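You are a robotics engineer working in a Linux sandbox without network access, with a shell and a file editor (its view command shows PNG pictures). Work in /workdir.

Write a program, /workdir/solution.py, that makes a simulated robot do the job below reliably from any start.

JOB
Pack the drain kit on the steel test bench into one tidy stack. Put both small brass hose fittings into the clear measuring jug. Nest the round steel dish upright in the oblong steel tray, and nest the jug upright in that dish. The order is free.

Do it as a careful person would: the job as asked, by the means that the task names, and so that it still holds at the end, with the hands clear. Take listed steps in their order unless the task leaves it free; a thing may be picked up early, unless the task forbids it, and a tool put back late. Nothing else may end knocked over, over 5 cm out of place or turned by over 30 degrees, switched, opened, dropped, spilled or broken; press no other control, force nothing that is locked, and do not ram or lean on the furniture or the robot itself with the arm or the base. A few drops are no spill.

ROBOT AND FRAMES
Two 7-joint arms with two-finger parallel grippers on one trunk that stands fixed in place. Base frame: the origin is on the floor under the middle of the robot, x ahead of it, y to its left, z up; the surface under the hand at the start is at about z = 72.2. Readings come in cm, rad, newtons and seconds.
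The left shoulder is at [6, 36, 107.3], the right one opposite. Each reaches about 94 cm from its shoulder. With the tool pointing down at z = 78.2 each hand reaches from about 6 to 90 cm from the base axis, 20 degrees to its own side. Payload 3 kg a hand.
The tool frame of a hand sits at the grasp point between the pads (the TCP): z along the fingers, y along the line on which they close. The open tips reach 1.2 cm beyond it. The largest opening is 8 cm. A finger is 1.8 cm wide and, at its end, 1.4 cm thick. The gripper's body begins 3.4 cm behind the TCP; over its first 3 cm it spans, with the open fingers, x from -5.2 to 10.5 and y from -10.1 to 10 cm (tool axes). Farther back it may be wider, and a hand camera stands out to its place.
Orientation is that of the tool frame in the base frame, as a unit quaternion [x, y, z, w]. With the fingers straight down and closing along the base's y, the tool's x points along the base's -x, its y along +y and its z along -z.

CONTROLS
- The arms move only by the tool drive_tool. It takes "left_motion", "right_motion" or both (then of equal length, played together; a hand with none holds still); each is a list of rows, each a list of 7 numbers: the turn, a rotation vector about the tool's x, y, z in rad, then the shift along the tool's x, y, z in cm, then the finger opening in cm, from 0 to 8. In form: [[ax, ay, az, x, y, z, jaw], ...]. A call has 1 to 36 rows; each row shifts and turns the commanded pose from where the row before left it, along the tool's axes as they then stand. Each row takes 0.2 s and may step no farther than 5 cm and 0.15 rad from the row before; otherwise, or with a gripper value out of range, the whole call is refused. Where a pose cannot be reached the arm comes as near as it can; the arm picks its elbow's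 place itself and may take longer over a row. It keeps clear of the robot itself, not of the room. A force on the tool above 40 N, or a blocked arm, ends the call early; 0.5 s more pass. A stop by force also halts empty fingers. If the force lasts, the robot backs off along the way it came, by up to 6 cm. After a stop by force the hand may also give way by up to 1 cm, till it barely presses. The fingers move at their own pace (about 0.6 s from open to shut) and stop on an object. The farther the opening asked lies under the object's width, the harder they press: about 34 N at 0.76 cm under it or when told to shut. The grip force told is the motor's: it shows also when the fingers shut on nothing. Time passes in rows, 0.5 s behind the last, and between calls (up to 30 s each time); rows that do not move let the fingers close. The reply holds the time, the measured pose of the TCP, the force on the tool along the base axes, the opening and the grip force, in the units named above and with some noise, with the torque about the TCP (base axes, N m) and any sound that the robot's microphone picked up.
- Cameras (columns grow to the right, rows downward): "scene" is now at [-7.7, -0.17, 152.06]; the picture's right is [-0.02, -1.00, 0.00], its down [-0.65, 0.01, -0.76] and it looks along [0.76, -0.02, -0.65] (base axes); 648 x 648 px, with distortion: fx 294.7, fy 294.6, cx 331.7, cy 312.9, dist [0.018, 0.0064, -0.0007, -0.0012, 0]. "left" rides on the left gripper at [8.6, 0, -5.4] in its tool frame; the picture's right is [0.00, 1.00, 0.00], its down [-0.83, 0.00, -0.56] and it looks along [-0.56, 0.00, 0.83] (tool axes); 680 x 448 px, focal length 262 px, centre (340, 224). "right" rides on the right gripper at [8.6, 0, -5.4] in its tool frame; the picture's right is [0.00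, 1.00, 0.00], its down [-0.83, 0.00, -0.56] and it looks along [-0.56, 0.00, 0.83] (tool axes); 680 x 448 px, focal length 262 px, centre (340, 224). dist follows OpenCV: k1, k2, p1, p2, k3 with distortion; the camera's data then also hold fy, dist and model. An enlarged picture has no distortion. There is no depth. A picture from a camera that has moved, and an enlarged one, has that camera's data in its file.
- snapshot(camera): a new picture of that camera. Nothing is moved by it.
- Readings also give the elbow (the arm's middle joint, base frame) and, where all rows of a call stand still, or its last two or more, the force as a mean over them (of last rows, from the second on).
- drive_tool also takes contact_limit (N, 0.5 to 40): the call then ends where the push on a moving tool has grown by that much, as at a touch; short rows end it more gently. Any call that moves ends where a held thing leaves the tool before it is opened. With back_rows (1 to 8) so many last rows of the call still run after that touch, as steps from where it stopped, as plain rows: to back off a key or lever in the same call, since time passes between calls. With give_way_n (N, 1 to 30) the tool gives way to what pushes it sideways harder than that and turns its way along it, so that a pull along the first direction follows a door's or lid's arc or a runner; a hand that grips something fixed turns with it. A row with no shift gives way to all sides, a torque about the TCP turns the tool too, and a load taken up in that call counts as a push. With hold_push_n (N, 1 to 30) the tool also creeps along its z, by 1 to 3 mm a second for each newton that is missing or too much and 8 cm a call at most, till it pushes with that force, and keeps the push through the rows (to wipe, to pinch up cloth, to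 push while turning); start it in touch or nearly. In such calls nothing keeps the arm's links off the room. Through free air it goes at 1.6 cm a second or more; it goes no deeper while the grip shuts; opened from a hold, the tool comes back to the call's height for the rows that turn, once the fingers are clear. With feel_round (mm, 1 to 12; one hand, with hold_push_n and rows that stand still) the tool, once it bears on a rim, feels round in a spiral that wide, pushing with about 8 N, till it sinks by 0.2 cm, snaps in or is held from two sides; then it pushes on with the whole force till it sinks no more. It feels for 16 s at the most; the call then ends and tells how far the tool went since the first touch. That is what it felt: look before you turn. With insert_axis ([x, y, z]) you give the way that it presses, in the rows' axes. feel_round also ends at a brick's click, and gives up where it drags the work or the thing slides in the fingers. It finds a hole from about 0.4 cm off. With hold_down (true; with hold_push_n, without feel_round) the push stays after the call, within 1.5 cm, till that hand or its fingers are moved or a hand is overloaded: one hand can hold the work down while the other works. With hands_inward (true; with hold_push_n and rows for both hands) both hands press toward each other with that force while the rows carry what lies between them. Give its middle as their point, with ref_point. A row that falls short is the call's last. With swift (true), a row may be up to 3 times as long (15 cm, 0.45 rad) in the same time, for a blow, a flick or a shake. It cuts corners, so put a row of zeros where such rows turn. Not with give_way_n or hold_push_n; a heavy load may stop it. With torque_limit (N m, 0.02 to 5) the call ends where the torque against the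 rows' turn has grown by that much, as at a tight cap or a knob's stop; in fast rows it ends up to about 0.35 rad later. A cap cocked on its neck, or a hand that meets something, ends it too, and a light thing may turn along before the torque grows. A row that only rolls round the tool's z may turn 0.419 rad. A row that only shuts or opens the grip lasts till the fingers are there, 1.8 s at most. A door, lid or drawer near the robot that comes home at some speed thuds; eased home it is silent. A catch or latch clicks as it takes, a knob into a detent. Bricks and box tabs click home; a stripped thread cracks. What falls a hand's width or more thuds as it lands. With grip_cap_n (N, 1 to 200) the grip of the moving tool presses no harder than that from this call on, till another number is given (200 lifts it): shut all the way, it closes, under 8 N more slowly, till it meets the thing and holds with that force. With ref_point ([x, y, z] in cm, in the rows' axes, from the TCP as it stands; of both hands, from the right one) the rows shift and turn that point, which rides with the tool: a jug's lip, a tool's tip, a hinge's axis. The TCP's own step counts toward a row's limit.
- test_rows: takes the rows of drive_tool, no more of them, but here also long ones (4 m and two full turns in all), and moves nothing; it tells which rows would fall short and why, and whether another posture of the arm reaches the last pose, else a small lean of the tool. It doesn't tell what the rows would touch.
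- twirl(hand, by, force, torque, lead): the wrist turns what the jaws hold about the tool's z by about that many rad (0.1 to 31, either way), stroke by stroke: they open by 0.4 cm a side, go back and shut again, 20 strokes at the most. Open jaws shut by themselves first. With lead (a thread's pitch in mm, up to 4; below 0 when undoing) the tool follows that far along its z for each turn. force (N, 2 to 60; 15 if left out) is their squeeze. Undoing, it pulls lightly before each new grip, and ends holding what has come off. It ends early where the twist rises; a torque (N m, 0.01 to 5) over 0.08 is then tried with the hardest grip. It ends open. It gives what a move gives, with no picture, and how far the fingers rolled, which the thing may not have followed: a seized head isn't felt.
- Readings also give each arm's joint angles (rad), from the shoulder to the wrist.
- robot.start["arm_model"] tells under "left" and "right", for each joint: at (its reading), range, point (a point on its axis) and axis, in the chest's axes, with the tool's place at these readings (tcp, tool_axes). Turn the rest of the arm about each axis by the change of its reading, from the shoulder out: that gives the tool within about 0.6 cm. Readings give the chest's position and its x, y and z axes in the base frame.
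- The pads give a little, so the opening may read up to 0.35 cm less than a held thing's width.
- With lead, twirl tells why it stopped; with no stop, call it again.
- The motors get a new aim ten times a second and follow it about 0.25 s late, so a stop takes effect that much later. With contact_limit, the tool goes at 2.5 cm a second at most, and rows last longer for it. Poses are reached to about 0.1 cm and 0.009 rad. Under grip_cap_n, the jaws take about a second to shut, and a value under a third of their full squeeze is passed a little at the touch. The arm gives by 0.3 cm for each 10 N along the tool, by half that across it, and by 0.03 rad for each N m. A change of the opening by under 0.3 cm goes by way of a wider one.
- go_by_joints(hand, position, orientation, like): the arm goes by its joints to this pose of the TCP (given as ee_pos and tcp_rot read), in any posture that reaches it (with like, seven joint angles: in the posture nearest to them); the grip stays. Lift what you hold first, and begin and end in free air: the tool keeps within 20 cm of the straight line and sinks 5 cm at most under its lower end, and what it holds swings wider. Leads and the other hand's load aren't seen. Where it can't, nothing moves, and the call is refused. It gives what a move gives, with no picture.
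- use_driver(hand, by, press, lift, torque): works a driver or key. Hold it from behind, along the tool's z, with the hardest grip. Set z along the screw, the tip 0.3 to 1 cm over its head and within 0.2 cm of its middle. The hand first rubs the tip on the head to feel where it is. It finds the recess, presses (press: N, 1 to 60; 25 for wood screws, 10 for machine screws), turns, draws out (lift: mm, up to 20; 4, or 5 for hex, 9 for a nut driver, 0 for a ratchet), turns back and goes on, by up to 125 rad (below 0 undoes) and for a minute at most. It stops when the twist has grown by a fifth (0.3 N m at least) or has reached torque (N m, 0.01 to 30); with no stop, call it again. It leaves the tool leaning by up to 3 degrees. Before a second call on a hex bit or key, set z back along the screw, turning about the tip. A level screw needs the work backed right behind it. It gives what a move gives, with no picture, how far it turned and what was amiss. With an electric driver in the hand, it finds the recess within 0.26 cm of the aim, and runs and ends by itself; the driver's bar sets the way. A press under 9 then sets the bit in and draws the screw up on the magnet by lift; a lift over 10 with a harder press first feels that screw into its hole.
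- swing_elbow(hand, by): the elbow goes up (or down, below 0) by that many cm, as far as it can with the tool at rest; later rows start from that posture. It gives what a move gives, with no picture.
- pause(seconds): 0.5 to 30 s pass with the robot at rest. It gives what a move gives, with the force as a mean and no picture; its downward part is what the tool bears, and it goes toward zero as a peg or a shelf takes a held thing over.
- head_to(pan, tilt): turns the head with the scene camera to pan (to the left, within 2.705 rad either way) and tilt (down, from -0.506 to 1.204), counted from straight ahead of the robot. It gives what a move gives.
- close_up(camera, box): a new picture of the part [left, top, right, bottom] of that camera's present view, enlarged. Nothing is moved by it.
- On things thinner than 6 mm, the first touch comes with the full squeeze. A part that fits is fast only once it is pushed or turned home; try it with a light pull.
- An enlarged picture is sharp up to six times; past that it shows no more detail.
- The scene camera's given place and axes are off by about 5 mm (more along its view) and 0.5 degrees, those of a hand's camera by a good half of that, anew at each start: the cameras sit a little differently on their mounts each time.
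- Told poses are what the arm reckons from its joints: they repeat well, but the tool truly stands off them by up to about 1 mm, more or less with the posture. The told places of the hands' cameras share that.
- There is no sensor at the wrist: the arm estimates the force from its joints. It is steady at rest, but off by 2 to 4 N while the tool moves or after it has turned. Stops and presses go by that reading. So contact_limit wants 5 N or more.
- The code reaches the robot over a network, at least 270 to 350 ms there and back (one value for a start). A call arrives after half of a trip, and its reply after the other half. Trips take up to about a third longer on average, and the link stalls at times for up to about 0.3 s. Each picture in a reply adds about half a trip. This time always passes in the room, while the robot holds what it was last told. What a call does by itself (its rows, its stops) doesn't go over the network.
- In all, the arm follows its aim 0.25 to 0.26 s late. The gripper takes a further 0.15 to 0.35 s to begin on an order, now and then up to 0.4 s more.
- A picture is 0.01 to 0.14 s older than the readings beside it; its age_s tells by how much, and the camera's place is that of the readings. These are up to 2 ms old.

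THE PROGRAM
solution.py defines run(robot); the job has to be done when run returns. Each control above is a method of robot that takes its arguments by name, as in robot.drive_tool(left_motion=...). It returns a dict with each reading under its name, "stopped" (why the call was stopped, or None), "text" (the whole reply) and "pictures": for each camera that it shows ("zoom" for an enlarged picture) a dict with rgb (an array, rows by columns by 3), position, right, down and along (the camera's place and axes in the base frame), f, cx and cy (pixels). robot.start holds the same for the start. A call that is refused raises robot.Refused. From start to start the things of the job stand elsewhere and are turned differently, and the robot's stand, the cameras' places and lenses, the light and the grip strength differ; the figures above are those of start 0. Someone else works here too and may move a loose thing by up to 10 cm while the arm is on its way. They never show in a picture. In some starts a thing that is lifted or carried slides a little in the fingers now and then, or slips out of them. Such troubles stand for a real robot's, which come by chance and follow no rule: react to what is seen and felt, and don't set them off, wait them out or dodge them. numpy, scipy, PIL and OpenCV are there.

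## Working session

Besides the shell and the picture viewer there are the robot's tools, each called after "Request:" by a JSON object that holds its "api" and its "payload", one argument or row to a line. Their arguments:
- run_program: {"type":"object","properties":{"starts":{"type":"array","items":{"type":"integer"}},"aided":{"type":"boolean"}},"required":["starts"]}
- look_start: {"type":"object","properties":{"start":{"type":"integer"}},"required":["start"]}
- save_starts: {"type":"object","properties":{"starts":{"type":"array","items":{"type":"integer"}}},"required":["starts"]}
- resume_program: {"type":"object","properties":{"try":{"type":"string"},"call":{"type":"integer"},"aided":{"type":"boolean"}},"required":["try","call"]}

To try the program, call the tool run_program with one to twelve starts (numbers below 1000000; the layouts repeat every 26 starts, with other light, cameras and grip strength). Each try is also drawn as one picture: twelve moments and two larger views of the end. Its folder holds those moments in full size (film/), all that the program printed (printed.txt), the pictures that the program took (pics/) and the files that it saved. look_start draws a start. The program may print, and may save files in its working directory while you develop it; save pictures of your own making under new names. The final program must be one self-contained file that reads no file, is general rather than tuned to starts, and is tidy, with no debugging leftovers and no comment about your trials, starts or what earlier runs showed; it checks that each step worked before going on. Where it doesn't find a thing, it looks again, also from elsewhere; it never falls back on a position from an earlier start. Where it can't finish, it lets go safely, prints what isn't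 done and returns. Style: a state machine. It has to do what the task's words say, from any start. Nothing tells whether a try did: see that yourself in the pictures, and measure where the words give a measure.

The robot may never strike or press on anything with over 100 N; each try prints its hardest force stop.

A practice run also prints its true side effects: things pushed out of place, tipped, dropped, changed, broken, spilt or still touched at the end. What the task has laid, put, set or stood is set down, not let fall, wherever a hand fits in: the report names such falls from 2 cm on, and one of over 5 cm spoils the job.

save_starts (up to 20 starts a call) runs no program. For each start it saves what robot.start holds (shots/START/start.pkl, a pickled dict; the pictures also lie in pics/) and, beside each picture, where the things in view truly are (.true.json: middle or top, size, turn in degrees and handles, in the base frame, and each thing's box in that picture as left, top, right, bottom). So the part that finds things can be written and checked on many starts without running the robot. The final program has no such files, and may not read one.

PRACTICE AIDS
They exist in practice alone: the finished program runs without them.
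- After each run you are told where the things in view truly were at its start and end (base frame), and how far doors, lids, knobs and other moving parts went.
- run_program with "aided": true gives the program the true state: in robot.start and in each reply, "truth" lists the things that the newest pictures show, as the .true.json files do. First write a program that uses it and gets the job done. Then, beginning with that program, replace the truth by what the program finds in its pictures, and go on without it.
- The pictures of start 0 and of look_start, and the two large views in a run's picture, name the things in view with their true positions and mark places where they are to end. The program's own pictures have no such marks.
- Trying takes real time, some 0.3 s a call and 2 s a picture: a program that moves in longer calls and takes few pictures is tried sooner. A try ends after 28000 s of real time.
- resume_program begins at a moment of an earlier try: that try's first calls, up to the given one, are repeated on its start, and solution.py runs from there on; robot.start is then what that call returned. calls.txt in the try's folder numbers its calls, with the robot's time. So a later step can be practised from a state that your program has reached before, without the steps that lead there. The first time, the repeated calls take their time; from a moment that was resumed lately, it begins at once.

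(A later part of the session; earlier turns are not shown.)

```bash
cd /workdir; ls; cat lib0.py; cat exp3.py; cat ov.py; cat mont.py; cat room1.py; cat tab.py
```

```text
exp2.py
exp3.py
lib0.py
mont.py
ov.py
pics
room1.py
room2.py
runs
shots
solution.py
start0
tab.py
v
import numpy as np, pickle, time
from scipy.spatial.transform import Rotation as Rot
def pose(r,h): return np.array(r[h+'_ee_pos'],float), Rot.from_quat(r[h+'_tcp_rot']).as_matrix()
def rows_to(p,R,p1,R1,jaw,step=4.5,turn=0.13):
    rv=Rot.from_matrix(R.T@R1).as_rotvec()
    n=max(1,int(np.ceil(max(np.linalg.norm(p1-p)/step,np.linalg.norm(rv)/turn))))
    rows=[]
    for i in range(n):
        Ri=R@Rot.from_rotvec(rv*i/n).as_matrix()
        rows.append([*(rv/n),*(Ri.T@(p1-p)/n),jaw])
    return [[float(x) for x in r] for r in rows]
DOWN=np.diag([-1.,1,-1])
def orient(yaw=0,pitch=0,roll=0):
    # pitch>0: fingers lean forward
    return Rot.from_euler('z',yaw,degrees=True).as_matrix()@Rot.from_euler('y',-pitch,degrees=True).as_matrix()@Rot.from_euler('x',roll,degrees=True).as_matrix()@DOWN
class B:
    def __init__(s,robot): s.robot=robot; s.r=robot.start; s.n=0; s.log=[]
    def go(s,h,p1,R1=None,jaw=8,step=4.5,**kw):
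        p,R=pose(s.r,h)
        if R1 is None: R1=R
        p1=np.array(p1,float)
        rows=rows_to(p,R,p1,R1,jaw,step)
        for i in range(0,len(rows),36):
            t=time.time()
            s.r=s.robot.drive_tool(**{h+'_motion':rows[i:i+36]},**kw)
            if s.r['stopped']: break
        p,R=pose(s.r,h)
        print('go',h,p1.round(1),'err',(p-p1).round(2),np.round(Rot.from_matrix(R.T@R1).magnitude(),3),s.r['stopped'],'F',s.r[h+'_contact_force'],'gap',s.r[h+'_finger_gap'],s.r[h+'_grip_force'],'pics',list(s.r.get('pictures',{})),'t',s.r['t'])
        return s.r
    def keep(s,name,r,cam):
        pickle.dump({'pic':r['pictures'][cam],'r':{k:v for k,v in r.items() if k!='pictures'}},open(f'{name}.pkl','wb'))
    def snap(s,cam,name):
        r=s.robot.snapshot(camera=cam); s.keep(name,r,cam); return r['pictures'][cam]
    def zoom(s,cam,pic,P,rad,name):
        d=np.array(P)-pic['position']; z=d@pic['along']
        u=pic['cx']+pic['f']*(d@pic['right'])/z; v=pic['cy']+pic['f']*(d@pic['down'])/z
        w=pic['f']*rad/z
        H,W=pic['rgb'].shape[:2]
        box=[int(max(0,u-w)),int(max(0,v-w)),int(min(W,u+w)),int(min(H,v+w))]
        r=s.robot.close_up(camera=cam,box=box)
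        z=r['pictures']['zoom']
        print('zoom',name,box,{k:(v if k!='rgb' else v.shape) for k,v in z.items()})
        s.keep(name,r,'zoom'); return z
def truth(r): return {t['name']:t for t in r['truth']}
def show(b,names):
    r=b.robot.snapshot(camera='right'); T=truth(r)
    for n in names:
        if n in T: print('   ',n,{k:v for k,v in T[n].items() if k in('centre','yaw','tilt','foot_top_z','top')})
    return T
def Rz(d): return Rot.from_euler('z',d,degrees=True).as_matrix()
def run(robot):
    b=B(robot)
    T=truth(robot.start)
    D='steel parts dish'; TR='drip tray'; J='measuring jug'; U='brass hose union'
    dish=np.array(T[D]['centre']); tray=np.array(T[TR]['top']); jug=np.array(T['jug']['top']); un=np.array(T[U]['centre'])
    R=orient((T[U]['yaw']+30)%60-30)
    g=np.array([*un[:2],74.9])
    b.go('left',g+[0,0,14],R,jaw=6)
    b.go('left',g,R,jaw=6,step=1.5)
    b.go('left',g,R,jaw=0)
    b.go('left',g+[0,0,18],R,jaw=0)
    g=np.array([*jug[:2],84.2])+[1.5,0,0]
    b.go('left',g+[0,0,10],R,jaw=0)
    b.go('left',g,R,jaw=0,step=1.5)
    b.go('left',g,R,jaw=4)
    b.go('left',g+[0,0,12],R,jaw=4)
    b.go('right',[50,-20,115],orient(30,0))
    az,turn,sg=229,-82,1
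    u=Rz(az)@[1,0,0]
    R=orient(az+90*sg,0,13*sg)
    g=np.array([*dish[:2],75.3])+6.9*u
    b.go('left',g-R[:,2]*20,R,jaw=3)
    b.go('left',g,R,jaw=3,step=1.5)
    b.go('left',g,R,jaw=0)
    b.go('left',g+[0,0,8],R,jaw=0,step=1.5)
    R=orient(az+90*sg,0,20*sg)
    b.go('left',g+[0,0,8],R,jaw=0)
    T=show(b,[D])
    p,R=pose(b.r,'left')
    off=p-np.array(T[D]['centre'])
    for dt in [-39,-26,-19,-13,-6,0,6,13,26,45,0]:
        R2=Rz(turn+dt)@R
        g2=np.array([*tray[:2],78.6])+Rz(turn+dt)@off
        b.go('left',g2,R2,jaw=0,step=2.5)
        T=show(b,[])
        tray=np.array(T[TR]['top'])
        p,_=pose(b.r,'left')
        g2=p+[*(tray-T[D]['centre'])[:2],78.6-T[D]['centre'][2]]
        b.go('left',g2-[0,0,1],R2,jaw=0)
        b.go('left',g2-[0,0,2.4],R2,jaw=0,step=0.2)
        T=show(b,[D,TR])
        if dt!=0 or k0: pass
        if dt==45: k0[0]=1
        if not(dt==0 and k0[0]): b.go('left',g2,R2,jaw=0,step=1)
    p,R=pose(b.r,'left')
    b.go('left',p,R,jaw=2.0)
    T=show(b,[D,TR])
    b.go('left',p-R[:,2]*2,R,jaw=2.0,step=0.5)
    b.go('left',p+[0,0,16],R,jaw=2.0)
    T=show(b,[D,TR])
    az=196; u=Rz(az)@[1,0,0]
    R=orient(az+90,0,0)
    g=np.array([*jug[:2],84.8])+5.7*u
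    b.go('left',g+[0,0,12],R,jaw=3); b.snap('left','j0')
    b.go('left',g,R,jaw=3,step=1.5)
    b.go('left',g,R,jaw=0)
    show(b,[U,J,'jug']); b.snap('left','j1')
    b.go('left',g+[0,0,7],R,jaw=0,step=1.0)
    T=show(b,[U,J,D,'jug']); b.snap('left','j2')
    b.r=robot.pause(seconds=5); T=show(b,[J,'jug'])
    p,R=pose(b.r,'left')
    off=p-T['jug']['top']
    R=Rz(-49)@R
    g2=np.array([*T[D]['centre'][:2],79.8])+Rz(-49)@off
    b.go('left',g2,R,jaw=0,step=2.5)
    T=show(b,[U,J,D,'jug']); b.snap('left','j3')
    for dz in [2.5,3,3.4,3.8]:
        b.go('left',g2-[0,0,dz],R,jaw=0,step=0.3)
        T=show(b,[J,D,'jug'])
    p,R=pose(b.r,'left')
    b.go('left',p,R,jaw=2.5)
    T=show(b,[U,J,D,'jug'])
    b.go('left',p+[0,0,10],R,jaw=2.5)
    b.snap('left','j4')
    b.go('left',[45,45,110],orient(),jaw=8)
    T=show(b,[U,J,D,'jug','drip tray'])
    robot.pause(seconds=30)
    T=show(b,[U,J,D,'jug','drip tray'])
    b.zoom('scene',robot.start['pictures']['scene'],tray+[0,0,8],16,'end')
k0=[0]
import pickle,cv2,numpy as np
def proj(pic,P):
    d=np.asarray(P,float)-pic['position']; z=d@pic['along']
    x=(d@pic['right'])/z; y=(d@pic['down'])/z
    if 'dist' in pic:
        k1,k2,p1,p2,k3=pic['dist']; r2=x*x+y*y; g=1+k1*r2+k2*r2**2+k3*r2**3
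        x,y=x*g+2*p1*x*y+p2*(r2+2*x*x), y*g+p1*(r2+2*y*y)+2*p2*x*y
    return np.stack([pic['cx']+pic['f']*x,pic['cy']+pic.get('fy',pic['f'])*y],-1)
def back(pic,uv,z):
    uv=np.asarray(uv,float)
    d=pic['along']+((uv[...,0]-pic['cx'])/pic['f'])[...,None]*pic['right']+((uv[...,1]-pic['cy'])/pic.get('fy',pic['f']))[...,None]*pic['down']
    return pic['position']+d*((z-pic['position'][2])/d[...,2])[...,None]
def circ(c,r,z,n=72):
    a=np.linspace(0,2*np.pi,n,endpoint=False); return np.stack([c[0]+r*np.cos(a),c[1]+r*np.sin(a),z+0*a],-1)
def draw(pic,curves,s=2,flip=True,gain=1.0):
    im=cv2.resize(np.clip(pic['rgb']*gain,0,255).astype(np.uint8),None,fx=s,fy=s,interpolation=cv2.INTER_CUBIC)
    cols=[(255,0,0),(0,255,0),(0,128,255),(255,255,0),(255,0,255),(0,255,255)]
    for i,c in enumerate(curves):
        for u,v in proj(pic,c):
            if abs(u)<5000 and abs(v)<5000: cv2.circle(im,(int(round((u+.5)*s-.5)),int(round((v+.5)*s-.5))),1,cols[i%6],-1)
    return im[::-1,::-1].copy() if flip else im
def L(f): return pickle.load(open(f,'rb'))['pic']
import sys,cv2,numpy as np
def mont(files,out,cols=3,size=(680,448),flip=False):
    ims=[]
    for f in files:
        im=cv2.imread(f) if isinstance(f,str) else f[:,:,::-1].copy()
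        if flip: im=im[::-1,::-1].copy()
        s=min(size[0]/im.shape[1],size[1]/im.shape[0])
        im=cv2.resize(im,None,fx=s,fy=s,interpolation=cv2.INTER_AREA if s<1 else cv2.INTER_CUBIC)
        c=np.zeros((size[1],size[0],3),np.uint8); c[:im.shape[0],:im.shape[1]]=im[:size[1],:size[0]]
        if isinstance(f,str): cv2.putText(c,f.split('/')[-1],(5,18),0,0.6,(0,255,255),1)
        ims.append(c)
    while len(ims)%cols: ims.append(np.zeros_like(ims[0]))
    cv2.imwrite(out,np.vstack([np.hstack(ims[i:i+cols]) for i in range(0,len(ims),cols)]))
if __name__=='__main__':
    mont(sys.argv[3:],sys.argv[1],int(sys.argv[2]))
from ov import *
import json
def load(i):
    s=pickle.load(open(f'shots/{i}/start.pkl','rb')); th={}
    for c in ['scene','left','right']:
        for t in json.load(open(f'shots/{i}/pics/000_{c}.true.json'))['things']: th.setdefault(t['name'],t)
    return s,th
def top(pic,z,x0,x1,y0,y1,res):
    xs=np.arange(x1,x0,-res); ys=np.arange(y1,y0,-res)
    P=np.stack(np.broadcast_arrays(xs[:,None],ys[None,:],z),-1)
    uv=proj(pic,P).astype(np.float32)
    return cv2.remap(pic['rgb'],uv[...,0],uv[...,1],cv2.INTER_CUBIC)
def grid(im,x1,y1,res,step=10):
    H,W=im.shape[:2]
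    for k in range(0,H,int(step/res)):
        cv2.line(im,(0,k),(12,k),(255,255,0),1); cv2.putText(im,str(int(round(x1-k*res))),(14,k+4),0,0.4,(255,255,0),1)
    for k in range(0,W,int(step/res)):
        cv2.line(im,(k,0),(k,12),(255,255,0),1); cv2.putText(im,str(int(round(y1-k*res))),(k-8,24),0,0.4,(255,255,0),1)
    for a in range(0,H,int(step/res)):
        for b in range(0,W,int(step/res)): cv2.circle(im,(b,a),1,(0,255,255),-1)
    return im
if __name__=='__main__':
    ims=[]
    for i in [2,23]:
        s,th=load(i); S=np.array(th['motor shaft']['pivot'])
        for c in ['scene']:
            im=top(s['pictures'][c],72.2,S[0]-30,S[0]+60,S[1]-80,S[1]+120,0.125)
            ims.append(grid(im,60,120,0.125))
    cv2.imwrite('v/a.png',np.vstack(ims)[:,:,::-1])
import json,pickle,glob
import numpy as np
for i in range(26):
    s=pickle.load(open(f'shots/{i}/start.pkl','rb'))
    th={}
    for c in ['scene','left','right']:
        for t in json.load(open(f'shots/{i}/pics/000_{c}.true.json'))['things']:
            th.setdefault(t['name'],t)
    print(i,'L',s['left_ee_pos'],s['left_tcp_rot'],'R',s['right_ee_pos'],s['right_tcp_rot'],s['head pan, tilt'],s['chest position'])
    for n in sorted(th):
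        t=dict(th[n]);t.pop('box',None);t.pop('name')
        print('    ',n,t)
```

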